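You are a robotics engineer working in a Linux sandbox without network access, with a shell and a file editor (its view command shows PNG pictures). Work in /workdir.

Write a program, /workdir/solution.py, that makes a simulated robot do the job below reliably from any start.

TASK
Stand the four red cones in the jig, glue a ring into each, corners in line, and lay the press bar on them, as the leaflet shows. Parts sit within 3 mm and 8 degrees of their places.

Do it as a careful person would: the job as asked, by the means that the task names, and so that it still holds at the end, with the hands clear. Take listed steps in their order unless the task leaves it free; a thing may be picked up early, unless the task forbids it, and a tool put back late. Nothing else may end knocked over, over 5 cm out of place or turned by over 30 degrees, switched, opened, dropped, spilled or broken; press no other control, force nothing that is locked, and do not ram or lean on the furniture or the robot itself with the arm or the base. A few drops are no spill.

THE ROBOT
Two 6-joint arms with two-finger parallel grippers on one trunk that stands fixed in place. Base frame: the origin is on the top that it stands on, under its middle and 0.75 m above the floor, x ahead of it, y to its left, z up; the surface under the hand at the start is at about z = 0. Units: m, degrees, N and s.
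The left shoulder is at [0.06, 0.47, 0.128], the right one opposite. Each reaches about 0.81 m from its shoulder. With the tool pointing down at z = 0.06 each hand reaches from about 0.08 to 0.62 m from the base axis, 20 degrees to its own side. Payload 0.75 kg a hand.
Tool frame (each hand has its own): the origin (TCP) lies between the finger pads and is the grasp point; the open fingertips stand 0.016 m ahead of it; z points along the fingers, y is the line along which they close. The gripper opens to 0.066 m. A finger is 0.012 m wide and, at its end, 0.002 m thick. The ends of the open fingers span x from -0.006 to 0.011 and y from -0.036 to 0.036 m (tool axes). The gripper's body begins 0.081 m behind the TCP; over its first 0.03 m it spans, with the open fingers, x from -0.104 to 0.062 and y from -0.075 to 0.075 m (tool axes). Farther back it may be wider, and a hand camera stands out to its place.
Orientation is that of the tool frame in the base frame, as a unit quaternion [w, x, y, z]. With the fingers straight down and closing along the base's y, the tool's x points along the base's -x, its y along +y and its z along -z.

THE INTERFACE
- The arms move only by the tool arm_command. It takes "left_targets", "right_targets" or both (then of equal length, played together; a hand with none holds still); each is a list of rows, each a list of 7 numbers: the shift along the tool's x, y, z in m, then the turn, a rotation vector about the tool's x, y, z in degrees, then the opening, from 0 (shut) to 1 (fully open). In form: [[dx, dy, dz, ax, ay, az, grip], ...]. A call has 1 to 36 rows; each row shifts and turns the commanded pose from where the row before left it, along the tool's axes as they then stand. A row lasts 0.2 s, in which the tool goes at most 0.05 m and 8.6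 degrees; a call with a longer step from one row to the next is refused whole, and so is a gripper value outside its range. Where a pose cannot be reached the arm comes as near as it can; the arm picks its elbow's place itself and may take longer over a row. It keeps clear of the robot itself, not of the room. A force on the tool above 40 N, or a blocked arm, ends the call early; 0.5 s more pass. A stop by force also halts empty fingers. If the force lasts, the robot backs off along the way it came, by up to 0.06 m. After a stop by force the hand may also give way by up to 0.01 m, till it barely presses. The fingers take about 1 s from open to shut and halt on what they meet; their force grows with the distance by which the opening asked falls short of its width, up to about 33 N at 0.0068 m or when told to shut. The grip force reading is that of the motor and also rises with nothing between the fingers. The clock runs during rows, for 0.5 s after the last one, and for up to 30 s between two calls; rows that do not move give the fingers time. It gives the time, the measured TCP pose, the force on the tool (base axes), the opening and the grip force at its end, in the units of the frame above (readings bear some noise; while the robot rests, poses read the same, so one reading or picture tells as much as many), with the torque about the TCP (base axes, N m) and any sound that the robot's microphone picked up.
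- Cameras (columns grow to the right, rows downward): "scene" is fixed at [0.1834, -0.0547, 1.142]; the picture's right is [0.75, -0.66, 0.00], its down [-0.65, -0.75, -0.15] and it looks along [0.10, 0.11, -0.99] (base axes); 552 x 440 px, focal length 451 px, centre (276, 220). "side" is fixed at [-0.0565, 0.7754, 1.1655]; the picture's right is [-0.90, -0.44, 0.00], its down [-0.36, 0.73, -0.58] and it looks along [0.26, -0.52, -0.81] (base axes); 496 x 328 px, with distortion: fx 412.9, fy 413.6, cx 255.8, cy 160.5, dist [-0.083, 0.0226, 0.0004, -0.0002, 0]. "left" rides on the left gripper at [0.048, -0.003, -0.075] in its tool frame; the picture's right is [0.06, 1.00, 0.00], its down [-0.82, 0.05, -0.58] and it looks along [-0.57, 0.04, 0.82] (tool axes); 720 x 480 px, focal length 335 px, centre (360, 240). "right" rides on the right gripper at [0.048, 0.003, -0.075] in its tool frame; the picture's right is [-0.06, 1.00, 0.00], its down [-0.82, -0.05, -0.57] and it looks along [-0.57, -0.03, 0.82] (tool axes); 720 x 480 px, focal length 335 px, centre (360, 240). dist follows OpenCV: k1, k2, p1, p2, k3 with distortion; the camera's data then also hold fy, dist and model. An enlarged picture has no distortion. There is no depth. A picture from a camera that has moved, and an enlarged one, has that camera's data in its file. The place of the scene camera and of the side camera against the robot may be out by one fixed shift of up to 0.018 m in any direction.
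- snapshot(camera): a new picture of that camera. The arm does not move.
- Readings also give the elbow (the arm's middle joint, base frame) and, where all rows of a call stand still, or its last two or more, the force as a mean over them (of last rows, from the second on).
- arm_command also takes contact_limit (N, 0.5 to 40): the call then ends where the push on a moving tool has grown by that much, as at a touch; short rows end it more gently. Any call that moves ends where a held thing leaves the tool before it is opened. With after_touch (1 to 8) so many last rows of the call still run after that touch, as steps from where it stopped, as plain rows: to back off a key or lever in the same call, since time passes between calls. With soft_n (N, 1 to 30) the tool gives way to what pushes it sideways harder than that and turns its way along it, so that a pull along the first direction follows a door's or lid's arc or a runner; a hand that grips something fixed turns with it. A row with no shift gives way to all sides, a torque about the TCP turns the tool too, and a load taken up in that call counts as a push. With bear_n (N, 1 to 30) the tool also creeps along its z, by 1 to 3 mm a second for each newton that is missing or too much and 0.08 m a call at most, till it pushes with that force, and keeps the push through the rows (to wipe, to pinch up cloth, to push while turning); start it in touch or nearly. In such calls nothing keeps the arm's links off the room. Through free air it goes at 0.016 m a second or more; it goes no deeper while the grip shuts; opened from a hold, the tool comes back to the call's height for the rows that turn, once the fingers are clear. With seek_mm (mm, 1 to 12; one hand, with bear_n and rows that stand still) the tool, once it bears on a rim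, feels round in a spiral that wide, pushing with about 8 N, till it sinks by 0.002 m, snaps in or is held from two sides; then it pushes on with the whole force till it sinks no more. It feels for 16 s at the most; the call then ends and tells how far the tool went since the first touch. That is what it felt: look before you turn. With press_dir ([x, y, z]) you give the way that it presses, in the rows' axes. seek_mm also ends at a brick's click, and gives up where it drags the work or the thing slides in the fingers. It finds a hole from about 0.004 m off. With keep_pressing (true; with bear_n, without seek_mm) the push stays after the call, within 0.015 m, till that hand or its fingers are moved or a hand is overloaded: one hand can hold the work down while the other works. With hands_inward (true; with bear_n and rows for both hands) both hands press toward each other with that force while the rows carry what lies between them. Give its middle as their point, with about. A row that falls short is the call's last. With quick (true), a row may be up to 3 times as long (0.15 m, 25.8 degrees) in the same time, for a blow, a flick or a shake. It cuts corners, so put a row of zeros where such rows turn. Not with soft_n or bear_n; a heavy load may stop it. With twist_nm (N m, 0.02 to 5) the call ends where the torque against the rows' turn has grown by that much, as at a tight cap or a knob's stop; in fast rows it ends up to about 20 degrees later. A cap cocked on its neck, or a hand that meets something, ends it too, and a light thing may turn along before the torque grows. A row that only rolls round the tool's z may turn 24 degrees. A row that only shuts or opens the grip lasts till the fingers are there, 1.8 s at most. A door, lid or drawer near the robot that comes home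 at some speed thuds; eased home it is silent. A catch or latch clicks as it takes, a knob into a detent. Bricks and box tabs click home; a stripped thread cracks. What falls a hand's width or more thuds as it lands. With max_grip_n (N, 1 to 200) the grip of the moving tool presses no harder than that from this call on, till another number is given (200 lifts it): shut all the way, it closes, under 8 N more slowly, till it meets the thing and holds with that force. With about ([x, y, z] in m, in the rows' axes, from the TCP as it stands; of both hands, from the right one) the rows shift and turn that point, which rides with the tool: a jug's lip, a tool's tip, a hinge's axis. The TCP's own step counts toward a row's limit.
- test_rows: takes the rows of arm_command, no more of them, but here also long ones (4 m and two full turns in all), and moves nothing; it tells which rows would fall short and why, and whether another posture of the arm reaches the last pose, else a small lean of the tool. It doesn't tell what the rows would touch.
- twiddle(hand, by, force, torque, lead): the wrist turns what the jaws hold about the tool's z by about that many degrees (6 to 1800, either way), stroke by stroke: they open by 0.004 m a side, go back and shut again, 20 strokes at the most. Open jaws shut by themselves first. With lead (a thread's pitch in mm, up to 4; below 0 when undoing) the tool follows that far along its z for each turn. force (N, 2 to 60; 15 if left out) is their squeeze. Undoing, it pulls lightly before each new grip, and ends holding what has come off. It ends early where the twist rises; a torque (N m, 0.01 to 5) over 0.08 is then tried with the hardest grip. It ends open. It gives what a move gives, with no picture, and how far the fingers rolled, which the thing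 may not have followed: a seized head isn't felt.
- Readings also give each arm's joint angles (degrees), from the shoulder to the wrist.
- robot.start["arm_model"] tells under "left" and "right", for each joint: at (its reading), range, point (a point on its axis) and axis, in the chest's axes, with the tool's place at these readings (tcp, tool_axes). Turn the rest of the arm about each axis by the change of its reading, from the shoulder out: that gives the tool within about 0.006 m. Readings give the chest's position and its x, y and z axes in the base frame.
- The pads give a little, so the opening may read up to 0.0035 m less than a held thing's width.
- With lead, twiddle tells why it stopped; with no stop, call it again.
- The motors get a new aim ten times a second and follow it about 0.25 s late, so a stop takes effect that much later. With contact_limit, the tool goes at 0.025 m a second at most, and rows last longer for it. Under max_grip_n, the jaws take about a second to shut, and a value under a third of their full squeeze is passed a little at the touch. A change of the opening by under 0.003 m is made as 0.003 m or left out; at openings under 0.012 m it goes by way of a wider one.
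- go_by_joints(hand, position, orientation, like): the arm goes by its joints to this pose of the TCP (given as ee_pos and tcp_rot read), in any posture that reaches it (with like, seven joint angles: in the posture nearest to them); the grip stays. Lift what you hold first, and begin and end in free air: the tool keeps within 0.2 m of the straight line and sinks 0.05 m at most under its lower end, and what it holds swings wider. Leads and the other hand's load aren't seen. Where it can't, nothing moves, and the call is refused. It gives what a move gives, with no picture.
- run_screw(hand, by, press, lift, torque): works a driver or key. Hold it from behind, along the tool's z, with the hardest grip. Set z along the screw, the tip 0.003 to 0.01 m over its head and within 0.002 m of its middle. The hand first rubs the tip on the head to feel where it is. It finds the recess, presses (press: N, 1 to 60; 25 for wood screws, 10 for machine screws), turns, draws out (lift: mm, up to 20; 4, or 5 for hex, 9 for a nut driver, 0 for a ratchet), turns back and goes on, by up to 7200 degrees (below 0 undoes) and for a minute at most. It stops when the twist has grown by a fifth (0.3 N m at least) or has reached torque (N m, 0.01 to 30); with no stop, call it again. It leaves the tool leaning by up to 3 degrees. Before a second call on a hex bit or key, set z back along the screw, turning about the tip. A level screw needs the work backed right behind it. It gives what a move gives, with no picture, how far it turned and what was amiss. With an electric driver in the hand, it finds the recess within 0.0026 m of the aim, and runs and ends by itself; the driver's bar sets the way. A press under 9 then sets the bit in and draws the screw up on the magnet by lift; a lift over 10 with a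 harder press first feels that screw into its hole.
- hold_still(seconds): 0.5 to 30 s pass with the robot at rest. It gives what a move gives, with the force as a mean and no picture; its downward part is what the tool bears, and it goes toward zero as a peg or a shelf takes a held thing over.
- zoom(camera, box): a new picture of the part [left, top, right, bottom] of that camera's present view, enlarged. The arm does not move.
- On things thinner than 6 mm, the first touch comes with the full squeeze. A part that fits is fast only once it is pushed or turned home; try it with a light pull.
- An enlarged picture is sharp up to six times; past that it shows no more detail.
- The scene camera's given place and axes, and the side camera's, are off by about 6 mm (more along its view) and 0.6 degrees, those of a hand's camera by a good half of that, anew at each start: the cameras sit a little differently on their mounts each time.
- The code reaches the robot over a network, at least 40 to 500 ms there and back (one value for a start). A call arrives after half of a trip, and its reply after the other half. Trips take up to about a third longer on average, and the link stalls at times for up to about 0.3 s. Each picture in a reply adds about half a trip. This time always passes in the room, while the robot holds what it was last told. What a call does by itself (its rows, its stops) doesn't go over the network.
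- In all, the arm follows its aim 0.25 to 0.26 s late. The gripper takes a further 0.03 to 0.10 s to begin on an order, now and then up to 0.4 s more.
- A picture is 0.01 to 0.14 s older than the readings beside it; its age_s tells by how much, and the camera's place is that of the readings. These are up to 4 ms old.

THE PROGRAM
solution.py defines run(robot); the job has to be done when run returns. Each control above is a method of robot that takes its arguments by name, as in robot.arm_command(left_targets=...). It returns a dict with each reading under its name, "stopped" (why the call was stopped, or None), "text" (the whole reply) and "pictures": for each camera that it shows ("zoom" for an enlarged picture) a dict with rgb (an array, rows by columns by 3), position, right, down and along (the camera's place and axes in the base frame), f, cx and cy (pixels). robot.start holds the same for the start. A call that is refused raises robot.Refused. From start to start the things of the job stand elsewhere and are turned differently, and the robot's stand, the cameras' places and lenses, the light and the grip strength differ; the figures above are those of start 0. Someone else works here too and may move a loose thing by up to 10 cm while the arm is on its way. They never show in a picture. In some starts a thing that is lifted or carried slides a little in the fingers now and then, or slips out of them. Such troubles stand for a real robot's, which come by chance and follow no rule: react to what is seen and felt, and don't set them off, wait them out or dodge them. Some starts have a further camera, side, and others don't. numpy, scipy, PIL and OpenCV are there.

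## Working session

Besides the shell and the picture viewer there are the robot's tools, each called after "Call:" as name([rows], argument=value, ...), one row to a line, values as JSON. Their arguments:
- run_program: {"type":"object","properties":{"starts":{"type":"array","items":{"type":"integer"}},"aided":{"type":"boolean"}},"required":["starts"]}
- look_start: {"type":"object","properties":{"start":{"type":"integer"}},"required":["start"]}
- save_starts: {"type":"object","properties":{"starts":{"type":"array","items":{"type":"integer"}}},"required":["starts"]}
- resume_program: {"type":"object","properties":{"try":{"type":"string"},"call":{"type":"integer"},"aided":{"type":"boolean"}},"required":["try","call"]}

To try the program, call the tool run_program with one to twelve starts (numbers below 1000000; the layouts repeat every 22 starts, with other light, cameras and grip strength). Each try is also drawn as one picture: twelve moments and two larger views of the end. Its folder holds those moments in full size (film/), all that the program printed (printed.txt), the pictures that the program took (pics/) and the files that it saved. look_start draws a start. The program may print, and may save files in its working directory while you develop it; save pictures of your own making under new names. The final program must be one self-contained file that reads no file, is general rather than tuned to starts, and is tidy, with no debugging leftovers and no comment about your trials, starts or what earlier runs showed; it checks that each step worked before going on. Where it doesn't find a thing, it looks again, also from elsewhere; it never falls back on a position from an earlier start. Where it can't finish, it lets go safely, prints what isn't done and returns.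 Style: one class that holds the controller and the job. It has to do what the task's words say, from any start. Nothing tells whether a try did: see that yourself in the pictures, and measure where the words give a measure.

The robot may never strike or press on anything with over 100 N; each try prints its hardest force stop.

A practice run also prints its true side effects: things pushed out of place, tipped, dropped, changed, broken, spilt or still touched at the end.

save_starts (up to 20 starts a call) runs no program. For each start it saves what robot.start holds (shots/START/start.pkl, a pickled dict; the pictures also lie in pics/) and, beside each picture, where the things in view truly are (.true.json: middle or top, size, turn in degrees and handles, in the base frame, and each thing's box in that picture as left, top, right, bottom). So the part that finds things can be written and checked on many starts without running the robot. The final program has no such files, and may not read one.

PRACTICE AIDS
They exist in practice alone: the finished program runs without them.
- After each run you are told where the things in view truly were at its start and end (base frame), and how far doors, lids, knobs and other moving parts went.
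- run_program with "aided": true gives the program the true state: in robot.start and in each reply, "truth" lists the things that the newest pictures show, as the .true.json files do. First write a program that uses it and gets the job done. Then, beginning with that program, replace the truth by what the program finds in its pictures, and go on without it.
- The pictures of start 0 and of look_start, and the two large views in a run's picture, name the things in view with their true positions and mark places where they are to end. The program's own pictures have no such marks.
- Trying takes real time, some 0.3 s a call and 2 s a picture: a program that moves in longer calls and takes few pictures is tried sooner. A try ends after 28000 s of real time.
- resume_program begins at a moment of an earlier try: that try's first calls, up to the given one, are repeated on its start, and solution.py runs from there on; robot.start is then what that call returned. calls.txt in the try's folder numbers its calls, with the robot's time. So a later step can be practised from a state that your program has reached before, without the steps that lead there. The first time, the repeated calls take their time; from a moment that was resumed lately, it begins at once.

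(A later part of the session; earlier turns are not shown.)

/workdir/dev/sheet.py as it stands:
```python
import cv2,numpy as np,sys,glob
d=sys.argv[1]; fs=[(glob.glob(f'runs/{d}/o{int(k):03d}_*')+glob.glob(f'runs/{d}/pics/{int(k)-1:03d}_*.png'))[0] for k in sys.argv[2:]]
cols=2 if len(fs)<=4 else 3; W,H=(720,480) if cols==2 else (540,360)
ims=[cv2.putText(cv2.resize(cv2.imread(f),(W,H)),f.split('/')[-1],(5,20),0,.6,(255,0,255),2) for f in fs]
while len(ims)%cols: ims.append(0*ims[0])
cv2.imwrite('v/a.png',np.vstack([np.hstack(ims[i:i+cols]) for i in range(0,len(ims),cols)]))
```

Call:
run_program(starts=[86,87,88,89,90,91,92,93,94,95,96,103])

```text
start 86: the program ran to its end; ended at 715 s after 335 calls; force stops 0; side effects: none; picture: runs/060_start86/film.png
truly, at the start (base frame, m): red cone middle [0.27, 0.284, 0.018], turned 95.0 degrees; cream ring middle [0.163, -0.332, 0.008], turned 128.0 degrees; red cone middle [0.27, 0.396, 0.018], turned 86.0 degrees; cream ring middle [0.11, -0.081, 0.008], turned 0.0 degrees; red cone middle [0.4, 0.286, 0.018], turned 84.0 degrees; cream ring middle [0.275, -0.361, 0.008], turned -117.0 degrees; red cone middle [0.4, 0.394, 0.018], turned 93.0 degrees; cream ring middle [0.376, -0.445, 0.008], turned 167.0 degrees; press bar middle [0.388, -0.006, 0.024], turned -86.0 degrees; gel glue bottle middle [0.444, -0.339, 0.054], turned -67.0 degrees
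truly, at the end (base frame, m): red cone middle [0.283, 0.12, 0.067], turned 90.0 degrees; cream ring middle [0.283, -0.18, 0.109], turned 31.0 degrees; red cone middle [0.283, -0.08, 0.067], turned -30.0 degrees; cream ring middle [0.283, -0.08, 0.109], turned -30.0 degrees; red cone middle [0.283, 0.02, 0.067], turned -30.0 degrees; cream ring middle [0.283, 0.02, 0.109], turned -150.0 degrees; red cone middle [0.283, -0.18, 0.067], turned -30.0 degrees; cream ring middle [0.283, 0.121, 0.109], turned 150.0 degrees; press bar middle [0.282, -0.031, 0.141], turned -90.0 degrees; gel glue bottle middle [0.447, -0.338, 0.054], turned -69.0 degrees

start 87: the program ran to its end; ended at 725 s after 352 calls; force stops 0; side effects: none; picture: runs/060_start87/film.png
truly, at the start (base frame, m): red cone middle [0.27, 0.234, 0.018], turned 95.0 degrees; cream ring middle [0.193, -0.238, 0.008], turned -85.0 degrees; red cone middle [0.27, 0.346, 0.018], turned 86.0 degrees; cream ring middle [0.298, -0.4, 0.008], turned -38.0 degrees; red cone middle [0.4, 0.236, 0.018], turned 84.0 degrees; cream ring middle [0.169, 0.006, 0.008], turned -128.0 degrees; red cone middle [0.4, 0.344, 0.018], turned 93.0 degrees; cream ring middle [0.198, -0.402, 0.008], turned 180.0 degrees; press bar middle [0.403, -0.068, 0.024], turned -91.0 degrees; gel glue bottle middle [0.483, -0.335, 0.054], turned -94.0 degrees
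truly, at the end (base frame, m): red cone middle [0.283, -0.13, 0.067], turned -30.0 degrees; cream ring middle [0.283, -0.231, 0.109], turned -148.0 degrees; red cone middle [0.283, 0.07, 0.067], turned 90.0 degrees; cream ring middle [0.283, 0.07, 0.109], turned -30.0 degrees; red cone middle [0.283, -0.03, 0.067], turned -30.0 degrees; cream ring middle [0.284, -0.03, 0.11], turned 154.0 degrees; red cone middle [0.283, -0.23, 0.067], turned 30.0 degrees; cream ring middle [0.283, -0.13, 0.109], turned -91.0 degrees; press bar middle [0.283, -0.081, 0.142], turned -90.0 degrees; brown roof middle [0.323, 0.706, 0.05], turned -60.0 degrees; grey battlement middle [0.228, 0.725, 0.029], turned -90.0 degrees; gel glue bottle middle [0.484, -0.335, 0.054], turned -93.0 degrees

start 88: the program ran to its end; ended at 820 s after 373 calls; force stops 0; side effects: none; picture: runs/060_start88/film.png
truly, at the start (base frame, m): red cone middle [0.27, 0.284, 0.018], turned 95.0 degrees; cream ring middle [0.182, -0.262, 0.008], turned 92.0 degrees; red cone middle [0.27, 0.396, 0.018], turned 86.0 degrees; cream ring middle [0.185, -0.372, 0.008], turned -83.0 degrees; red cone middle [0.4, 0.286, 0.018], turned 84.0 degrees; cream ring middle [0.506, -0.364, 0.008], turned 15.0 degrees; red cone middle [0.4, 0.394, 0.018], turned 93.0 degrees; cream ring middle [0.386, -0.395, 0.008], turned 18.0 degrees; press bar middle [0.405, -0.015, 0.024], turned -93.0 degrees; gel glue bottle middle [0.354, -0.291, 0.054], turned -110.0 degrees
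truly, at the end (base frame, m): red cone middle [0.283, 0.12, 0.067], turned 90.0 degrees; cream ring middle [0.283, -0.079, 0.109], turned 30.0 degrees; red cone middle [0.283, -0.08, 0.067], turned -30.0 degrees; cream ring middle [0.283, -0.181, 0.109], turned -31.0 degrees; red cone middle [0.283, 0.02, 0.067], turned -30.0 degrees; cream ring middle [0.283, 0.02, 0.109], turned 30.0 degrees; red cone middle [0.283, -0.18, 0.067], turned -30.0 degrees; cream ring middle [0.283, 0.121, 0.109], turned 29.0 degrees; press bar middle [0.283, -0.029, 0.142], turned -90.0 degrees; gel glue bottle middle [0.353, -0.293, 0.054], turned -110.0 degrees
Trouble: the fingers missed the bar

start 89: the program ran to its end; ended at 736 s after 320 calls; force stops 0; side effects: none; picture: runs/060_start89/film.png
truly, at the start (base frame, m): red cone middle [0.27, 0.234, 0.018], turned 95.0 degrees; cream ring middle [0.316, -0.388, 0.008], turned -51.0 degrees; red cone middle [0.27, 0.346, 0.018], turned 86.0 degrees; cream ring middle [0.214, -0.401, 0.008], turned 120.0 degrees; red cone middle [0.4, 0.236, 0.018], turned 84.0 degrees; cream ring middle [0.147, -0.124, 0.008], turned 174.0 degrees; red cone middle [0.4, 0.344, 0.018], turned 93.0 degrees; cream ring middle [0.514, -0.376, 0.008], turned -126.0 degrees; press bar middle [0.41, -0.066, 0.024], turned -95.0 degrees; gel glue bottle middle [0.389, -0.347, 0.054], turned -95.0 degrees
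truly, at the end (base frame, m): red cone middle [0.283, 0.07, 0.067], turned 90.0 degrees; cream ring middle [0.284, 0.07, 0.109], turned -30.0 degrees; red cone middle [0.283, -0.03, 0.067], turned -30.0 degrees; cream ring middle [0.282, -0.129, 0.109], turned -150.0 degrees; red cone middle [0.283, -0.13, 0.067], turned -30.0 degrees; cream ring middle [0.283, -0.03, 0.109], turned 90.0 degrees; red cone middle [0.283, -0.23, 0.067], turned 30.0 degrees; cream ring middle [0.283, -0.23, 0.109], turned -89.0 degrees; press bar middle [0.283, -0.08, 0.141], turned -90.0 degrees; gel glue bottle middle [0.388, -0.34, 0.054], turned -95.0 degrees

start 90: the program ran to its end; ended at 713 s after 343 calls; force stops 0; side effects: none; picture: runs/060_start90/film.png
truly, at the start (base frame, m): red cone middle [0.27, 0.284, 0.018], turned 95.0 degrees; cream ring middle [0.206, -0.421, 0.008], turned 2.0 degrees; red cone middle [0.27, 0.396, 0.018], turned 86.0 degrees; cream ring middle [0.283, -0.504, 0.008], turned 176.0 degrees; red cone middle [0.4, 0.286, 0.018], turned 84.0 degrees; cream ring middle [0.14, -0.294, 0.008], turned -39.0 degrees; red cone middle [0.4, 0.394, 0.018], turned 93.0 degrees; cream ring middle [0.308, -0.352, 0.008], turned -145.0 degrees; press bar middle [0.404, -0.023, 0.024], turned 90.0 degrees; gel glue bottle middle [0.435, -0.333, 0.054], turned -107.0 degrees; brown roof middle [0.323, 0.756, 0.05], turned -60.0 degrees
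truly, at the end (base frame, m): red cone middle [0.283, 0.12, 0.067], turned 90.0 degrees; cream ring middle [0.283, -0.18, 0.109], turned 89.0 degrees; red cone middle [0.283, 0.02, 0.067], turned -30.0 degrees; cream ring middle [0.282, 0.019, 0.109], turned -148.0 degrees; red cone middle [0.283, -0.08, 0.067], turned -30.0 degrees; cream ring middle [0.283, -0.08, 0.109], turned -90.0 degrees; red cone middle [0.283, -0.18, 0.067], turned -30.0 degrees; cream ring middle [0.284, 0.12, 0.109], turned -150.0 degrees; press bar middle [0.283, -0.031, 0.142], turned 90.0 degrees; gel glue bottle middle [0.437, -0.331, 0.054], turned -106.0 degrees

start 91: the program ran to its end; ended at 636 s after 364 calls; force stops 0; side effects: none; picture: runs/060_start91/film.png
truly, at the start (base frame, m): red cone middle [0.27, 0.284, 0.018], turned 95.0 degrees; cream ring middle [0.262, -0.551, 0.008], turned -120.0 degrees; red cone middle [0.27, 0.396, 0.018], turned 86.0 degrees; cream ring middle [0.092, -0.165, 0.008], turned 15.0 degrees; red cone middle [0.4, 0.286, 0.018], turned 84.0 degrees; cream ring middle [0.392, -0.394, 0.008], turned 175.0 degrees; red cone middle [0.4, 0.394, 0.018], turned 93.0 degrees; cream ring middle [0.23, -0.387, 0.008], turned -62.0 degrees; press bar middle [0.378, -0.034, 0.024], turned -90.0 degrees; gel glue bottle middle [0.35, -0.31, 0.054], turned -92.0 degrees
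truly, at the end (base frame, m): red cone middle [0.283, 0.12, 0.067], turned 90.0 degrees; cream ring middle [0.283, -0.079, 0.109], turned -92.0 degrees; red cone middle [0.283, 0.02, 0.067], turned -30.0 degrees; cream ring middle [0.283, 0.021, 0.109], turned -31.0 degrees; red cone middle [0.283, -0.08, 0.067], turned -30.0 degrees; cream ring middle [0.283, 0.12, 0.109], turned 149.0 degrees; red cone middle [0.283, -0.18, 0.067], turned 30.0 degrees; cream ring middle [0.283, -0.18, 0.109], turned -30.0 degrees; press bar middle [0.284, -0.029, 0.142], turned -90.0 degrees; gel glue bottle middle [0.353, -0.31, 0.054], turned -92.0 degrees

start 92: the program ran to its end; ended at 658 s after 376 calls; force stops 0; side effects: none; picture: runs/060_start92/film.png
truly, at the start (base frame, m): red cone middle [0.27, 0.284, 0.018], turned 95.0 degrees; cream ring middle [0.13, -0.001, 0.008], turned -94.0 degrees; red cone middle [0.27, 0.396, 0.018], turned 86.0 degrees; cream ring middle [0.151, -0.349, 0.008], turned 12.0 degrees; red cone middle [0.4, 0.286, 0.018], turned 84.0 degrees; cream ring middle [0.25, -0.361, 0.008], turned 41.0 degrees; red cone middle [0.4, 0.394, 0.018], turned 93.0 degrees; cream ring middle [0.337, -0.492, 0.008], turned 22.0 degrees; press bar middle [0.412, -0.024, 0.024], turned -96.0 degrees; gel glue bottle middle [0.447, -0.332, 0.054], turned -122.0 degrees; brown roof middle [0.323, 0.756, 0.05], turned -60.0 degrees
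truly, at the end (base frame, m): red cone middle [0.283, 0.12, 0.067], turned 90.0 degrees; cream ring middle [0.283, -0.08, 0.109], turned -150.0 degrees; red cone middle [0.283, -0.08, 0.067], turned -30.0 degrees; cream ring middle [0.282, -0.179, 0.109], turned 29.0 degrees; red cone middle [0.283, 0.02, 0.067], turned -30.0 degrees; cream ring middle [0.284, 0.02, 0.109], turned 30.0 degrees; red cone middle [0.283, -0.18, 0.067], turned -30.0 degrees; cream ring middle [0.284, 0.121, 0.109], turned 90.0 degrees; press bar middle [0.283, -0.03, 0.141], turned -90.0 degrees; gel glue bottle middle [0.448, -0.33, 0.054], turned -122.0 degrees
Trouble: the fingers missed the bar

start 93: the program ran to its end; ended at 649 s after 334 calls; force stops 0; side effects: none; picture: runs/060_start93/film.png
truly, at the start (base frame, m): red cone middle [0.27, 0.284, 0.018], turned 95.0 degrees; cream ring middle [0.442, -0.372, 0.008], turned -110.0 degrees; red cone middle [0.27, 0.396, 0.018], turned 86.0 degrees; cream ring middle [0.137, -0.335, 0.008], turned 98.0 degrees; red cone middle [0.4, 0.286, 0.018], turned 84.0 degrees; cream ring middle [0.255, -0.361, 0.008], turned -62.0 degrees; red cone middle [0.4, 0.394, 0.018], turned 93.0 degrees; cream ring middle [0.35, -0.548, 0.008], turned -20.0 degrees; press bar middle [0.421, -0.013, 0.024], turned -90.0 degrees; gel glue bottle middle [0.4, -0.274, 0.054], turned -92.0 degrees
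truly, at the end (base frame, m): red cone middle [0.283, 0.12, 0.067], turned 90.0 degrees; cream ring middle [0.283, 0.12, 0.109], turned -90.0 degrees; red cone middle [0.283, 0.02, 0.067], turned -30.0 degrees; cream ring middle [0.283, -0.181, 0.109], turned 148.0 degrees; red cone middle [0.283, -0.08, 0.067], turned -30.0 degrees; cream ring middle [0.285, 0.019, 0.11], turned -88.0 degrees; red cone middle [0.283, -0.18, 0.067], turned -30.0 degrees; cream ring middle [0.282, -0.081, 0.109], turned 31.0 degrees; press bar middle [0.283, -0.03, 0.142], turned -90.0 degrees; gel glue bottle middle [0.405, -0.28, 0.054], turned -92.0 degrees

start 94: the program ran to its end; ended at 2334 s after 989 calls; force stops 0; side effects: none; picture: runs/060_start94/film.png
truly, at the start (base frame, m): red cone middle [0.27, 0.234, 0.018], turned 95.0 degrees; cream ring middle [0.082, -0.274, 0.008], turned -137.0 degrees; red cone middle [0.27, 0.346, 0.018], turned 86.0 degrees; cream ring middle [0.525, -0.454, 0.008], turned 98.0 degrees; red cone middle [0.4, 0.236, 0.018], turned 84.0 degrees; cream ring middle [0.346, -0.396, 0.008], turned 36.0 degrees; red cone middle [0.4, 0.344, 0.018], turned 93.0 degrees; cream ring middle [0.182, -0.186, 0.008], turned -79.0 degrees; press bar middle [0.428, -0.056, 0.024], turned -94.0 degrees; brown roof middle [0.323, 0.706, 0.05], turned -60.0 degrees; gel glue bottle middle [0.538, -0.293, 0.054], turned -105.0 degrees; grey battlement middle [0.228, 0.725, 0.029], turned -90.0 degrees
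truly, at the end (base frame, m): red cone middle [0.283, -0.03, 0.068], turned -29.0 degrees; cream ring middle [0.284, -0.029, 0.124], turned -30.0 degrees; red cone middle [0.283, -0.13, 0.067], turned -30.0 degrees; cream ring middle [0.283, 0.071, 0.109], turned 150.0 degrees; red cone middle [0.283, 0.07, 0.067], turned 90.0 degrees; cream ring middle [0.286, -0.026, 0.112], turned 88.0 degrees; red cone middle [0.283, -0.23, 0.067], turned 31.0 degrees; cream ring middle [0.182, -0.186, 0.008], turned -79.0 degrees; press bar middle [0.428, -0.056, 0.024], turned -94.0 degrees; brown roof middle [0.323, 0.706, 0.05], turned -60.0 degrees; grey battlement middle [0.228, 0.725, 0.029], turned -90.0 degrees
Trouble: the ring 2 doesn't sit right
Trouble: neither hand has a way to take the ring 2
Trouble: neither hand has a way to take the ring 2
Trouble: neither hand has a way to take the ring 2
Trouble: neither hand has a way to take the ring 2
Trouble: the ring 3 doesn't sit right
Trouble: the right arm was stopped: out of reach
Trouble: the ring 2 slipped out of the fingers
Trouble: the right arm was stopped: out of reach
Trouble: the right arm was stopped: out of reach
Trouble: the right arm was stopped: out of reach
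Trouble: neither hand has a way to take the ring 2
Trouble: the ring 3 doesn't sit right
Trouble: neither hand has a way to take the ring 2
Trouble: the right arm was stopped: out of reach
Trouble: the right arm was stopped: out of reach
Trouble: the ring 3 doesn't sit right
Trouble: the right arm was stopped: out of reach
Trouble: neither hand has a way to take the ring 2
Trouble: the ring 3 doesn't sit right
Trouble: the right arm was stopped: out of reach
Trouble: neither hand has a way to take the ring 2
Trouble: the ring 3 doesn't sit right
Trouble: neither hand has a way to take the ring 2
Trouble: the ring 3 doesn't sit right
Trouble: neither hand has a way to take the ring 2
Trouble: the ring 3 doesn't sit right
Not done: glue a ring into cone 3
Not done: glue a ring into cone 2
Not done: glue a ring into cone 1
Not done: lay the press bar on the rings
Not done: put the ring 2 back

start 95: the program ran to its end; ended at 716 s after 389 calls; force stops 0; side effects: none; picture: runs/060_start95/film.png
truly, at the start (base frame, m): red cone middle [0.22, 0.284, 0.018], turned 95.0 degrees; cream ring middle [0.48, -0.334, 0.008], turned -136.0 degrees; red cone middle [0.22, 0.396, 0.018], turned 86.0 degrees; cream ring middle [0.364, -0.354, 0.008], turned 49.0 degrees; red cone middle [0.35, 0.286, 0.018], turned 84.0 degrees; cream ring middle [0.163, -0.356, 0.008], turned -71.0 degrees; red cone middle [0.35, 0.394, 0.018], turned 93.0 degrees; cream ring middle [0.081, -0.122, 0.008], turned 34.0 degrees; press bar middle [0.347, -0.03, 0.024], turned -87.0 degrees; gel glue bottle middle [0.466, -0.22, 0.054], turned -53.0 degrees; brown roof middle [0.273, 0.756, 0.05], turned -60.0 degrees
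truly, at the end (base frame, m): red cone middle [0.233, 0.12, 0.067], turned 90.0 degrees; cream ring middle [0.233, -0.079, 0.109], turned -31.0 degrees; red cone middle [0.233, -0.08, 0.067], turned -30.0 degrees; cream ring middle [0.233, 0.121, 0.109], turned -150.0 degrees; red cone middle [0.233, 0.02, 0.067], turned -30.0 degrees; cream ring middle [0.233, -0.18, 0.109], turned -29.0 degrees; red cone middle [0.233, -0.18, 0.067], turned -30.0 degrees; cream ring middle [0.233, 0.02, 0.109], turned 90.0 degrees; press bar middle [0.232, -0.03, 0.141], turned -90.0 degrees
Trouble: the nozzle can't be brought to the seat

start 96: the program ran to its end; ended at 613 s after 338 calls; force stops 0; side effects: none; picture: runs/060_start96/film.png
truly, at the start (base frame, m): red cone middle [0.27, 0.284, 0.018], turned 95.0 degrees; cream ring middle [0.05, -0.282, 0.008], turned 156.0 degrees; red cone middle [0.27, 0.396, 0.018], turned 86.0 degrees; cream ring middle [0.186, -0.378, 0.008], turned 74.0 degrees; red cone middle [0.4, 0.286, 0.018], turned 84.0 degrees; cream ring middle [0.083, -0.131, 0.008], turned 151.0 degrees; red cone middle [0.4, 0.394, 0.018], turned 93.0 degrees; cream ring middle [0.522, -0.343, 0.008], turned 0.0 degrees; press bar middle [0.409, -0.02, 0.024], turned -99.0 degrees; gel glue bottle middle [0.364, -0.342, 0.054], turned -78.0 degrees
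truly, at the end (base frame, m): red cone middle [0.283, 0.12, 0.067], turned 90.0 degrees; cream ring middle [0.283, -0.081, 0.11], turned 30.0 degrees; red cone middle [0.283, 0.02, 0.067], turned -30.0 degrees; cream ring middle [0.284, -0.18, 0.109], turned 151.0 degrees; red cone middle [0.283, -0.08, 0.067], turned -30.0 degrees; cream ring middle [0.283, 0.02, 0.109], turned 90.0 degrees; red cone middle [0.283, -0.18, 0.067], turned 30.0 degrees; cream ring middle [0.282, 0.12, 0.109], turned 29.0 degrees; press bar middle [0.283, -0.031, 0.143], turned -90.0 degrees; gel glue bottle middle [0.362, -0.334, 0.054], turned -75.0 degrees

start 103: the program ran to its end; ended at 743 s after 371 calls; force stops 0; side effects: none; picture: runs/060_start103/film.png
truly, at the start (base frame, m): red cone middle [0.22, 0.334, 0.018], turned 95.0 degrees; cream ring middle [0.216, -0.335, 0.008], turned -80.0 degrees; red cone middle [0.22, 0.446, 0.018], turned 86.0 degrees; cream ring middle [0.02, -0.318, 0.008], turned -59.0 degrees; red cone middle [0.35, 0.336, 0.018], turned 84.0 degrees; cream ring middle [0.125, -0.12, 0.008], turned -112.0 degrees; red cone middle [0.35, 0.444, 0.018], turned 93.0 degrees; cream ring middle [0.41, -0.443, 0.008], turned -89.0 degrees; press bar middle [0.359, 0.036, 0.024], turned -91.0 degrees; gel glue bottle middle [0.372, -0.248, 0.054], turned -70.0 degrees; leaflet middle [0.55, 0.056, 0.133], turned -96.0 degrees
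truly, at the end (base frame, m): red cone middle [0.233, 0.17, 0.067], turned 90.0 degrees; cream ring middle [0.233, 0.07, 0.109], turned -90.0 degrees; red cone middle [0.233, -0.03, 0.067], turned -30.0 degrees; cream ring middle [0.233, -0.13, 0.109], turned -30.0 degrees; red cone middle [0.233, 0.07, 0.067], turned -30.0 degrees; cream ring middle [0.233, -0.03, 0.109], turned -150.0 degrees; red cone middle [0.233, -0.13, 0.067], turned -30.0 degrees; cream ring middle [0.233, 0.17, 0.109], turned -30.0 degrees; press bar middle [0.233, 0.021, 0.141], turned -90.0 degrees; gel glue bottle middle [0.374, -0.246, 0.054], turned -70.0 degrees
```

```bash
cd /workdir; ./lg 060_start94 210 | grep -n "TROUBLE" | head -5; n=$(./lg 060_start94 210 | grep -n "TROUBLE" | head -1 | cut -d: -f1); ./lg 060_start94 210 | sed -n "$((n-62)),$((n+60))p"
```

```text
503:[216 452s] !! TROUBLE the ring 2 doesn't sit right
537:[228 469s] !! TROUBLE neither hand has a way to take the ring 2
556:[235 501s] !! TROUBLE neither hand has a way to take the ring 2
573:[241 512s] !! TROUBLE neither hand has a way to take the ring 2
590:[247 527s] !! TROUBLE neither hand has a way to take the ring 2
[190 399s] fit scene cone 4 sh 0.89 n 33 odd 0 d [0. -0. -0. -0. -0. -0.1] local [0.1 -0.2 -120.1 -0.1 49.9 116.4] 
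[190 399s] fit scene bottle sh 0.82 n 51 odd 1 d [0.1 -0.1 -0. -0.6 -0.7 0.1] local [141. -33.6 -82.2 41. -0.7 22.3] 
[191 402s] r q [81. 34. 88. -90. 79. -59.] dq [0.1 1.6 -0.3 0.1 0.4 1.5] e [0.07 -0.51 -0.1 0.17 -0. -0.33] flip [1 1 -1 0 0 0] mm [-0.6 0. 4.5] w 21.7
[191 402s] AT bottle [12.68 23.36 0.11] rot [-35.01 -141.29 10.74] miss 4.7 F [-0.8, -7.0, 1.1]
[192 403s] r q [81. 35. 88. -90. 79. -58.] dq [-0.1 0.5 0.1 -0.2 0. 0.3] e [0.08 -0.07 -0.02 -0.13 -0.06 0.71] flip [0 0 1 -1 0 0] mm [-0.6 0.8 0.9] w 21.7
[192 403s] AT bottle [12.79 24.46 -3.53] rot [-34.69 -141.44 10.15] miss 1.9 F [0.2, 1.3, 1.5]
[193 409s] r q [79. 27. 101. -93. 79. -51.] dq [-1.3 -7. 13.3 -1.8 -0.8 5.7] e [0.16 -0.16 0.5 -0.48 0.12 1.02] flip [-1 0 -1 0 -1 -1] mm [-1.3 -0.4 0.5] w 21.7
[193 409s] AT bottle [13.44 -24.65 -5.13] rot [-34.66 -141.78 10.36] miss 1.8 F [-2.8, -6.0, 1.1]
[193 409s] rest right bottle c101 [-0. -0. -3. 2. 0. -0.] cpu 0.0
[193 409s] route 108 gap 11 cpu 0.9
[194 417s] r q [10. 19. 116. 108. 31. -130.] dq [-69.9 -7.3 14.2 200.9 -47. -78.9] e [-0.02 -0.93 0.13 0.05 -0.38 0.42] flip [1 0 1 1 0 0] mm [0.6 -1.2 6.8] w 21.6
[195 417s] fit right bottle sh 0.76 n 164 odd 0 d [0.1 0.2 -0.2 -0. 0. -0.] local [141.4 -33.4 -82. 41. -0.7 22.4] 
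[195 417s] rest right bottle c94 [-0. -0. -4. 2. 0. -0.] cpu 0.0
[196 417s] fit scene cone 4 sh 1.00 n 66 odd 0 d [0. 0. 0. -0. -0. -0.1] local [0.1 -0.2 -120.1 -0.1 50. 116.4] 
[196 417s] GLUE 2 area 731 pic 196
[196 417s] == set_down ['right']
[197 420s] r q [10. 24. 116. 115. 33. -138.] dq [0.1 5.2 0.5 6.9 2. -8.6] e [0.02 -0.13 -0.25 0.26 -0.14 0.04] flip [0 0 0 0 1 0] mm [2. -0. 2.5] w 21.5
[197 420s] AT bottle [258.24 -62.6 -7.24] rot [0.14 -0.1 -109.73] miss 3.5 F [0.7, -0.7, 5.2]
[198 422s] grip right 0.066 {} 0.066 0.1
[198 422s] == pick ['ring']
[198 422s] grasp right ring 2 [354.28 -394.33 0.03] head 37 slant 15 on thing 15 at 27 tips 9 cpu 1.9
[198 422s] route 60 gap 18 cpu 0.0
[199 428s] r q [8. -16. 134. 9. 49. -33.] dq [-1.6 -40.3 17.8 -105.2 16.1 104.2] e [0.34 -0.5 -0.18 -0.03 0.27 0.49] flip [0 -1 0 -1 0 1] mm [-0. 1.7 3.3] w 66.0
[200 428s] fit right jig sh 0.83 n 123 odd 1 d [0. -0.2 -0.1 -0.1 0.8 -0.7] local 
[200 428s] fit right ring 2 sh 0.93 n 94 odd 0 d [0. 0. 0.1 0.2 0.5 -0.] local 
[201 430s] r q [10. -9. 137. 10. 39. -34.] dq [1.2 7.3 3.1 1.4 -10.2 -1.1] e [-0.01 0.36 0.14 -0.45 -0.48 0.73] flip [0 1 0 1 -1 -1] mm [0.3 -1.2 -2.3] w 66.0
[202 430s] fit right ring 2 sh 0.97 n 140 odd 0 d [0. -0.1 0. 0.1 -0.4 0.1] local 
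[203 432s] r q [10. -3. 137. 12. 33. -36.] dq [0.7 5.6 1. 2.3 -6.7 -2.4] e [-0.22 0.15 -0.5 -0.2 0.75 -0.03] flip [0 0 0 0 0 0] mm [0.9 -0.9 0.9] w 66.0
[204 432s] fit right ring 2 sh 0.97 n 166 odd 0 d [0. -0.1 0. -0.3 0.3 0.1] local 
[205 435s] grip right 0 {'max_grip_n': 12} 0.0571 10.0
[206 436s] r q [10. -8. 135. 11. 40. -34.] dq [-0. -4.5 -2.4 -2. 6.8 2.5] e [0.2 -0.21 -0. -0.43 0.54 0.75] flip [0 -1 -1 -1 1 1] mm [-1.8 0.1 0.5] w 57.1
[206 436s] AT ring 2 [60.65 -167.04 -69.41] rot [-0.23 0.48 5.93] miss 2.3 F [-0.6, -0.6, -3.5]
[207 436s] fit right ring 2 sh 0.90 n 140 odd 1 d [0. -0.4 0.4 0.8 -0.8 0.] local [42.9 -160.2 -5.9 8.7 -0.2 25.] 
[207 436s] CHECKPOINT 207_pick call 207
 offsets {'left': array([0.83, 0.07, -0.43, 0.23, 1.26, 2.44]), 'right': array([0.35, -0.17, -0.06, 0.51, -2.3 , 2.16])}
[207 436s] AGE s2 27.0 needed 6
[207 436s] route 77 gap 20 cpu 0.3
[208 442s] r q [60. 20. 77. 8. 72. -32.] dq [49.6 26.6 -59.1 -2.5 32.5 1.7] e [-0.12 0.55 0.65 -0.39 -0.4 -0.06] flip [-1 1 0 0 0 0] mm [1.7 -1.9 -8.5] w 57.1
[209 442s] fit right jig sh 0.92 n 69 odd 1 d [-0.2 -0.1 -0.1 0.8 -1.9 0.] local 
[209 442s] MISS right camera cone 3
[209 442s] fit right cone 4 sh 0.96 n 68 odd 12 d [0.1 -0.4 0. -1.4 -0.7 -0.7] local [0.1 -0.2 -120.1 -0.1 50.1 116.4] 
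[209 442s] fit right ring 2 sh 0.93 n 143 odd 0 d [0.1 -0.3 0. 0. -0. -0.1] local [42.9 -160.5 -5.8 8.7 -0.2 25.1] 
[210 445s] r q [60. 21. 78. 7. 69. -32.] dq [0.2 0.9 1.9 0. -2.7 -0.1] e [0.08 0.26 -1.01 -0.29 0.48 0.22] flip [1 0 1 0 -1 -1] mm [1.4 2.2 3.2] w 57.1
[210 445s] AT ring 2 [1.65 2.31 23.2] rot [-0.09 -0.34 59.97] miss 4.4 F [1.3, 1.0, 1.8]
[211 446s] r q [60. 21. 79. 8. 69. -33.] dq [-0.1 -0.3 1. 0.3 -0.5 -0.2] e [0.04 0.35 -0.18 -0.02 0.01 -0.13] flip [-1 -1 0 1 0 0] mm [0.2 0.8 -2.1] w 57.1
[211 446s] AT ring 2 [0.23 0.8 17.94] rot [-0.14 0.13 60.17] miss 2.4 F [3.8, 6.9, 1.4]
[212 446s] fit right jig sh 0.92 n 80 odd 1 d [0. -0. 0. 0.1 -0.5 0.1] local 
[212 446s] MISS right camera cone 3
[212 446s] fit right cone 4 sh 0.85 n 70 odd 7 d [0. -0.2 -0. -0.7 -0.4 -0.2] local [0. -0.2 -120.1 -0.1 50.3 116.4] 
[212 446s] fit right ring 2 sh 0.95 n 146 odd 0 d [0.1 -0.1 -0. -0. -0. 0.] local [43. -160.6 -5.7 8.7 -0.2 25.1] 
[213 448s] r q [60. 21. 80. 8. 67. -33.] dq [0. 0.2 1.2 -0. -1.3 -0.1] e [-0.09 -0.24 0.2 0.31 -0.16 -0.26] flip [0 1 0 0 0 0] mm [-0.3 -0.2 1.1] w 57.1
[213 448s] AT ring 2 [-0.28 0.02 11.5] rot [0.33 -0.08 60.08] miss 1.4 F [0.6, 1.4, 3.0]
[213 448s] AGE s2 39.1 needed 0
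[214 450s] grip right 0.066 {} 0.066 0.0
[215 452s] r q [59. 17. 76. 8. 76. -33.] dq [-1. -3.6 -4.8 -0.2 8.4 0.2] e [0.29 0.25 0.42 0.04 -0.56 -0.12] flip [0 -1 -1 -1 1 1] mm [-1.9 1.7 -4.2] w 66.0
[216 452s] fit right jig sh 0.82 n 86 odd 0 d [-0. -0.1 0. 0.3 -0.4 0.2] local 
[216 452s] MISS right camera cone 4
[216 452s] fit right cone 3 sh 0.65 n 53 odd 2 d [-0. -0. 0. -0.1 0.1 0.5] local [-0.2 -0. -0.1 -0.2 150.8 116.3] 
[216 452s] fit right ring 1 sh 0.82 n 54 odd 3 d [-0. -0. 0. 0.1 0.3 1.2] local [-0. 0. 60. -0.1 150.2 100.8] 
[216 452s] fit right ring 2 sh 0.95 n 125 odd 26 d [-1.1 -10.3 -2.1 6.3 -0.8 2.5] local [4.4 -9.8 57.7 3.9 55. 103.] 
[216 452s] SEAT ring 2 [-1.1 -10.3 -2.1 6.3 -0.8 2.5] False
[216 452s] FORGET ring 2
[216 452s] !! TROUBLE the ring 2 doesn't sit right
[216 452s] == recover []
[217 456s] route 36 gap 54 cpu 0.0
[218 460s] r q [0. -24. 82. 1. 111. 0.] dq [-59.1 -39.4 6.7 -8.1 36.1 32.9] e [0.26 -1.66 0.32 0.54 -0.59 0.43] flip [0 0 1 0 0 0] mm [-5.6 2.8 5.3] w 66.0
[218 460s] CHECKPOINT 218_recover call 218
 offsets {'left': array([0.83, 0.06, -0.42, 0.23, 1.25, 2.44]), 'right': array([0.37, -0.2 , -0.03, 0.54, -2.36, 2.15])}
[219 460s] fit scene jig sh 0.73 n 49 odd 0 d [0. -0. -0. 0. 0. -0.] local 
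[219 460s] fit scene bar sh 0.99 n 73 odd 0 d [0. -0. 0. 0. 0. 0.] local 
[219 460s] MISS scene camera ring 3
[220 460s] fit scene ring 3 sh 1.00 n 66 odd 0 d [-0. -0. -0.1 -0.1 0.3 -0.] local 
[220 460s] MISS scene camera ring 4
[221 460s] fit scene ring 4 sh 1.00 n 66 odd 0 d [-0. -0. 0. 0. 0. -0.] local 
[221 460s] fit scene bottle sh 0.65 n 37 odd 0 d [-0. 0. -0.1 1.2 1.5 0.] local 
[222 460s] fit scene jig sh 0.72 n 48 odd 0 d [0. -0. -0. 0. 0. -0.] local 
[222 460s] fit scene bar sh 1.00 n 74 odd 0 d [0. -0. 0. -0. 0. 0.] local 
[222 460s] MISS scene camera ring 3
[223 460s] fit scene ring 3 sh 1.00 n 66 odd 0 d [-0. -0. -0. -0. 0. -0.] local 
[223 460s] MISS scene camera ring 4
[224 460s] fit scene ring 4 sh 1.00 n 66 odd 0 d [-0. -0. 0. 0. 0. -0.] local 
[224 460s] fit scene bottle sh 0.65 n 37 odd 0 d [-0. -0. -0.1 0.2 0.2 -0.] local 
[224 460s] == search ['ring']
[226 460s] LOOK [278. -20. 15.]
[226 460s] route 36 gap 60 cpu 0.0
[227 469s] r q [59. 21. 46. 5. 106. -29.] dq [59.3 42.6 -34.7 4.6 -6.5 -29.2] e [-0.24 1.9 -1.25 -0.55 1.14 -0.28] flip [1 1 -1 1 -1 -1] mm [5.4 1.5 -9.3] w 66.0
[228 469s] fit right jig sh 0.90 n 107 odd 1 d [0.1 -0.1 -0.1 0.6 1.1 -0.8] local 
[228 469s] TUMBLE ring [294. 24.] ['0.97/66/0.48/t11', '0.99/66/0.47/t12', '0.99/66/0.45/t11', '0.94/63/0.47/t13'] cpu 9.1
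[228 469s] fit right ring 2 sh 0.99 n 66 odd 0 d [0.6 -0.5 -0.4 0.4 -0.6 0.4] local 
[228 469s] fit scene ring 2 sh 0.92 n 70 odd 0 d [-0.6 -0.5 0.2 -0.2 -0.1 -0.3] local 
[228 469s] FOUND ring 2 [290.33 -24.49 112.11] on jig [2.87 53.29 111.82] tilt 10 head -120 rest False
[228 469s] CHECKPOINT 228_search call 228
 offsets {'left': array([0.83, 0.05, -0.4 , 0.23, 1.25, 2.44]), 'right': array([0.38, -0.21, -0.03, 0.55, -2.35, 2.14])}
[228 469s] SEAT ring 2 [8.7 5.2 -3.1 -2.1 5.4 3.4] False
[228 469s] == put_back ['ring', 0]
[228 469s] == pick ['ring']
[228 469s] !! TROUBLE neither hand has a way to take the ring 2
[228 469s] == recover []
[229 486s] route 36 gap 60 cpu 0.0
[230 489s] r q [0. -24. 83. 1. 111. 0.] dq [-59.4 -42.9 35.9 -4.7 6.1 29.2] e [0.04 -2.18 1.42 0.57 -0.71 0.32] flip [-1 -1 1 -1 1 1] mm [-8.4 2. 1.8] w 66.0
[230 489s] CHECKPOINT 230_recover call 230
 offsets {'left': array([0.83, 0.05, -0.4 , 0.23, 1.25, 2.44]), 'right': array([0.38, -0.21, -0.03, 0.55, -2.35, 2.14])}
[231 489s] fit scene jig sh 0.73 n 49 odd 0 d [0. -0. -0. 0. 0. -0.] local 
[231 489s] fit scene bar sh 0.99 n 73 odd 0 d [0. -0. 0. 0. 0. 0.] local 
[231 489s] MISS scene camera ring 3
[232 489s] fit scene ring 3 sh 1.00 n 66 odd 0 d [-0. -0. 0. 0. 0. -0.] local 
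[232 489s] MISS scene camera ring 4
[233 489s] fit scene ring 4 sh 1.00 n 66 odd 0 d [-0. -0. -0. 0. -0. -0.] local 
[233 489s] fit scene bottle sh 0.61 n 35 odd 0 d [-0. -0. -0. 0.2 0. -0.] local 
[233 489s] fit scene ring 2 sh 0.68 n 30 odd 0 d [-0. -0. 0. 0. 0. 0.] local 
[233 489s] SEAT ring 2 [8.7 5.2 -3.1 -2.1 5.4 3.5] False
[233 489s] == put_back ['ring', 1]
[233 489s] == pick ['ring']
[234 496s] grip left 0.017 {} 0.017 0.1
[235 501s] grip right 0.017 {} 0.0186 0.1
[235 501s] !! TROUBLE neither hand has a way to take the ring 2
[235 501s] == recover []
[236 503s] CHECKPOINT 236_recover call 236
 offsets {'left': array([0.83, 0.05, -0.4 , 0.23, 1.25, 2.43]), 'right': array([0.38, -0.21, -0.03, 0.55, -2.35, 2.14])}
[237 503s] fit scene jig sh 0.73 n 49 odd 0 d [0. -0. -0. 0. 0. -0.] local 
[237 503s] fit scene bar sh 0.99 n 73 odd 0 d [0. -0. -0. -0. 0. 0.] local 
[237 503s] MISS scene camera ring 3
[238 503s] fit scene ring 3 sh 1.00 n 66 odd 0 d [0. -0. -0. 0. 0. -0.] local 
```

```bash
cd /workdir; for s in 88 92; do ./lg 060_start$s 200 | grep -B22 -A3 "missed the bar"; echo; done;  ./lg 060_start95 200 | grep -B32 -A3 "nozzle can't"
```

```text
[300 672s] fit right ring 1 sh 0.81 n 107 odd 3 d [-0.9 1.1 -1.4 -1.2 0.2 1.6] local [-1.7 -0.2 118.6 0.4 -151.1 101.9] 
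[300 672s] SEAT ring 1 [-0.9 1.1 -1.4 -1.1 0.1 1.4] True
[300 672s] CHECKPOINT 300_glue_ring call 300
 offsets {'left': array([1. , -0.18, 0.14, -1.69, 0.49, -1.32]), 'right': array([-0.01, -0.14, 0. , 0.46, -0.45, 1.29])}
[301 672s] fit scene jig sh 0.70 n 62 odd 0 d [-0. 0. -0. -0. -0. 0.] local 
[301 672s] fit scene bar sh 0.94 n 45 odd 0 d [0. 0. -0. -0. -0.1 -0.] local 
[301 672s] fit scene bottle sh 0.89 n 24 odd 0 d [0. 0. 0. 0.6 0.2 0.] local 
[301 672s] == lay_bar []
[301 672s] == pick ['bar']
[302 679s] grip left 0.036 {} 0.0349 0.0
[303 681s] grip right 0.036 {} 0.0356 0.1
[303 681s] grasp right bar [406.89 -12.22 0.04] head 86 slant 8 on thing 8 at 47 tips 29 cpu 0.2
[303 681s] route 30 gap 22 cpu 0.0
[304 683s] r q [51. 42. 47. 5. 85. -36.] dq [-3.1 38.7 -46.1 5.6 0.1 0.8] e [-0.24 0.76 -0.99 -0.19 0.62 -0.04] flip [-1 1 0 1 0 0] mm [3.1 -1. -2.2] w 35.6
[305 683s] fit right jig sh 0.70 n 52 odd 1 d [0. 0.2 0. -0.6 -0. 1.4] local 
[305 683s] fit right bar sh 0.76 n 75 odd 1 d [0. 0.1 -0.1 0.2 -1.6 -0.3] local 
[306 687s] r q [51. 43. 52. 5. 78. -36.] dq [0.4 1.1 5.4 0.4 -6.6 -0.3] e [0.02 -0.14 -0.1 0. -0.22 0.31] flip [1 0 1 0 -1 -1] mm [0.6 1.1 2.1] w 35.6
[307 687s] fit right bar sh 0.80 n 90 odd 7 d [0.3 0.2 0.1 -0.4 2.2 -1.4] local 
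[308 690s] r q [51. 46. 54. 6. 73. -37.] dq [0.3 2.7 1.7 0.4 -4.1 -0.5] e [-0.16 -0.23 0.58 0.27 -0.39 -0.27] flip [0 0 0 0 0 0] mm [0.1 -1.1 -0.7] w 35.6
[309 690s] fit right bar sh 0.81 n 113 odd 7 d [0.5 0. -0. -0.4 -0.4 0.6] local 
[310 693s] grip right 0 {'max_grip_n': 200} 0.0277 22.3
[310 693s] FORGET bar
[310 693s] !! TROUBLE the fingers missed the bar
[310 693s] == recover []
[312 697s] grip right 0.036 {} 0.0356 0.2
[312 697s] route 42 gap 30 cpu 0.0

 offsets {'left': array([0.68, -0.39, 0.07, -2.29, 1.12, -4.64]), 'right': array([-0.05, -0.33, 0.38, -0.51, 1.8 , -2.74])}
[293 544s] fit scene jig sh 0.72 n 75 odd 0 d [0. 0. -0. -0. 0. 0.] local 
[293 544s] fit scene bar sh 0.93 n 55 odd 0 d [0. -0. -0. 0.1 -0.3 0.] local 
[293 544s] fit scene bottle sh 0.59 n 10 odd 0 d [0. -0. 0. -0.3 -0.1 -0.] local 
[293 544s] == lay_bar []
[293 544s] == pick ['bar']
[294 550s] grip left 0.036 {} 0.0348 0.0
[295 552s] grip right 0.036 {} 0.0361 0.0
[295 552s] grasp right bar [407.78 -25.82 0.04] head 83 slant 16 on thing 16 at 47 tips 29 cpu 0.2
[295 552s] route 25 gap 31 cpu 0.1
[296 555s] r q [48. 31. 68. 10. 69. -38.] dq [-11.8 18.2 -15.8 18.1 -28.7 -7.6] e [0.07 -0.13 0.37 -0.35 0.12 -0.07] flip [-1 0 0 0 -1 0] mm [-1. -1.8 -1.2] w 36.1
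[297 555s] fit right jig sh 0.76 n 71 odd 0 d [-0. 0.1 -0.1 0. 0.1 0.6] local 
[297 555s] fit right bar sh 0.88 n 85 odd 3 d [0.3 0.2 0.1 -1.1 1.1 -1.3] local 
[298 558s] r q [48. 35. 68. 11. 64. -39.] dq [0.6 4. 1.2 1. -5.7 -0.5] e [-0.35 0.4 -0.91 -0.1 0.56 -0.33] flip [1 0 1 0 0 0] mm [4. -0.8 0.9] w 36.1
[299 558s] fit right bar sh 0.94 n 112 odd 1 d [0.1 0.1 -0.1 -0.5 0.4 -0.7] local 
[300 560s] r q [49. 38. 69. 11. 59. -39.] dq [0.9 3. 1.1 0.4 -4.2 0.2] e [0.14 -0.28 0.37 -0.11 -0.74 0.38] flip [0 0 0 0 0 1] mm [0. 1.3 1.1] w 36.1
[301 561s] r q [49. 38. 69. 11. 60. -39.] dq [-0.1 0.3 -0.4 0.1 0.8 -0.4] e [0.14 0.08 0.17 -0.07 0.18 0.12] flip [-1 0 -1 0 1 -1] mm [-2. -0.4 -2.] w 36.1
[302 561s] fit right bar sh 0.93 n 134 odd 1 d [0. 0.1 0. -0.2 0.1 0.7] local 
[303 562s] r q [49. 38. 68. 11. 61. -39.] dq [-0.2 -0.1 -0.3 0.1 0. -0.2] e [-0.1 0.14 -0.72 0.23 0.87 -0.25] flip [0 -1 0 0 0 0] mm [0.3 0.3 2.3] w 36.1
[304 562s] r q [49. 38. 69. 11. 59. -39.] dq [0.1 -0.1 0.7 -0.2 -0.9 0.2] e [-0.07 0.2 0.54 -0.12 -0.92 0.23] flip [1 0 1 -1 -1 1] mm [1.1 -0.8 -4.5] w 36.1
[305 564s] grip right 0 {'max_grip_n': 200} 0.0276 32.3
[305 564s] FORGET bar
[305 564s] !! TROUBLE the fingers missed the bar
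[305 564s] == recover []
[307 566s] grip right 0.036 {} 0.0356 0.1
[307 566s] route 36 gap 30 cpu 0.0

[128 165s] == glue_ring [3]
[128 165s] grasp left ring 2 [81.1 -123.26 0.] head -147 slant 15 on thing 15 at 27 tips 9 cpu 1.4
[128 165s] == pick ['bottle']
[128 165s] bead r s3 c604 az180 t55 h20 cpu 2.7
[128 165s] bead r s3 c525 az180 t55 h23 cpu 2.7
[128 165s] bead r s3 c604 az180 t55 h20 cpu 2.7
[128 165s] bead r s3 c525 az180 t55 h23 cpu 2.7
[128 165s] bead r s3 c404 az180 t55 h26 cpu 2.7
[128 165s] bead r s3 c622 az180 t55 h20 cpu 2.9
[128 165s] bead r s3 c306 az180 t45 h27 cpu 2.5
[128 165s] bead r s3 c497 az180 t55 h23 cpu 2.8
[128 165s] bead r s3 c622 az180 t55 h20 cpu 2.8
[128 165s] bead r s3 c497 az180 t55 h23 cpu 2.8
[128 165s] grasp right bottle [467.03 -222.78 0.07] head -50 slant 60 on thing 60 at 48 tips 33 cpu 28.3
[128 165s] route 86 gap 13 cpu 1.1
[129 204s] l q [1. -23. 82. -1. 112. 1.] dq [98.3 -34.2 -35.6 -59.9 37.2 -51.9] e [0.55 -1.17 0.17 -1.42 -0.22 1.27] flip [1 0 1 1 0 -1] mm [-4.5 -2.4 3.9] w 66.0
[129 204s] route 72 gap 13 cpu 0.1
[130 208s] r q [59. 40. 79. -54. 92. 123.] dq [60.3 62.3 -3.4 -54.7 -21. 124.] e [-0.22 1.37 0.45 0.15 -0.06 -0.28] flip [1 1 0 0 -1 1] mm [-0.7 -3.9 -12.6] w 66.0
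[131 208s] fit right bottle sh 0.92 n 144 odd 0 d [0.1 -0.2 -0.2 0.8 -0.8 1.7] local 
[132 210s] r q [56. 39. 83. -57. 86. 125.] dq [-3.9 -1.5 4.3 -2.3 -5.3 2.2] e [0.06 0.21 -0.24 -0.19 -0.23 -0.09] flip [-1 -1 1 0 0 0] mm [1. 1.7 -0.7] w 66.0
[133 210s] fit right bottle sh 0.89 n 174 odd 0 d [0.1 -0.1 -0. -0.2 0.2 -0.] local 
[134 213s] r q [53. 39. 86. -59. 83. 127.] dq [-3.2 0.5 2.5 -1.7 -3.5 1.4] e [0.25 -0.38 -0.17 0.03 0.35 -0.06] flip [0 1 0 0 0 0] mm [-0.9 1.9 4.1] w 65.8
[135 214s] r q [52. 39. 86. -59. 82. 127.] dq [-0.3 0.4 0.2 -0. -0.4 0.1] e [0.09 -0.01 0.12 -0.27 -0.02 0.53] flip [0 0 0 0 0 0] mm [-0. 0.3 0.3] w 65.8
[136 214s] fit right bottle sh 0.79 n 193 odd 2 d [-0.1 -0.7 -0.3 -0.1 -0.2 -0.3] local 
[137 218s] grip right 0 {'max_grip_n': 19} 0.0199 19.6
[138 220s] r q [52. 37. 86. -58. 84. 124.] dq [0. -3.3 -0.6 0.4 2. -3.3] e [0.02 0.11 0.01 0.27 -0.03 -0.16] flip [0 -1 -1 1 1 -1] mm [-0.8 0.1 -1.6] w 21.1
[138 220s] AT bottle [234.18 -39.79 19.89] rot [-0.18 0.25 -50.29] miss 2.1 F [-0.4, -0.8, -4.0]
[139 220s] fit right bottle sh 0.83 n 196 odd 43 d [0.1 -14.9 0.7 4. -0.2 -2.7] local [-0.6 -135.4 0.3 40. 0. 26.7] 
[139 220s] CHECKPOINT 139_pick call 139
 offsets {'left': array([0.12, 0. , -0.25, -0.74, -0.15, -4.6]), 'right': array([-0.78, -0.53, 0.46, 1.58, -0.02, -1.13])}
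[139 220s] == lay_bead ['right', 3]
[139 220s] bead r s3 cinf az0 t180 h-1 cpu 2.5
[139 220s] !! TROUBLE the nozzle can't be brought to the seat
[139 220s] == recover []
[141 226s] r q [52. 32. 83. -58. 87. 118.] dq [0. -4.6 -2.4 0.4 3.7 -6.] e [-0.01 0.31 0.41 -0.14 -0.27 0.3] flip [0 0 0 0 0 0] mm [-0.2 -0.7 -4.1] w 12.4
[141 226s] rest right bottle c49 [-0. -0. 1. 4. -0. -0.] cpu 0.0
```

```bash
cd /workdir; python3 dev/sheet.py 060_start94 196 209 212 216; cp v/a.png v/b.png; python3 dev/sheet.py 060_start94 226 228; grep -c "missed the bar" runs/*/log.txt | grep -v ":0"; grep -c "doesn't sit right" runs/*/log.txt | grep -v ":0"
```

```text
runs/060_start88/log.txt:1
runs/060_start92/log.txt:1
runs/022_start4/log.txt:3
runs/023_start4/log.txt:3
runs/024_start6/log.txt:1
runs/046_start50/log.txt:1
runs/057_start65/log.txt:1
runs/060_start94/log.txt:8
```

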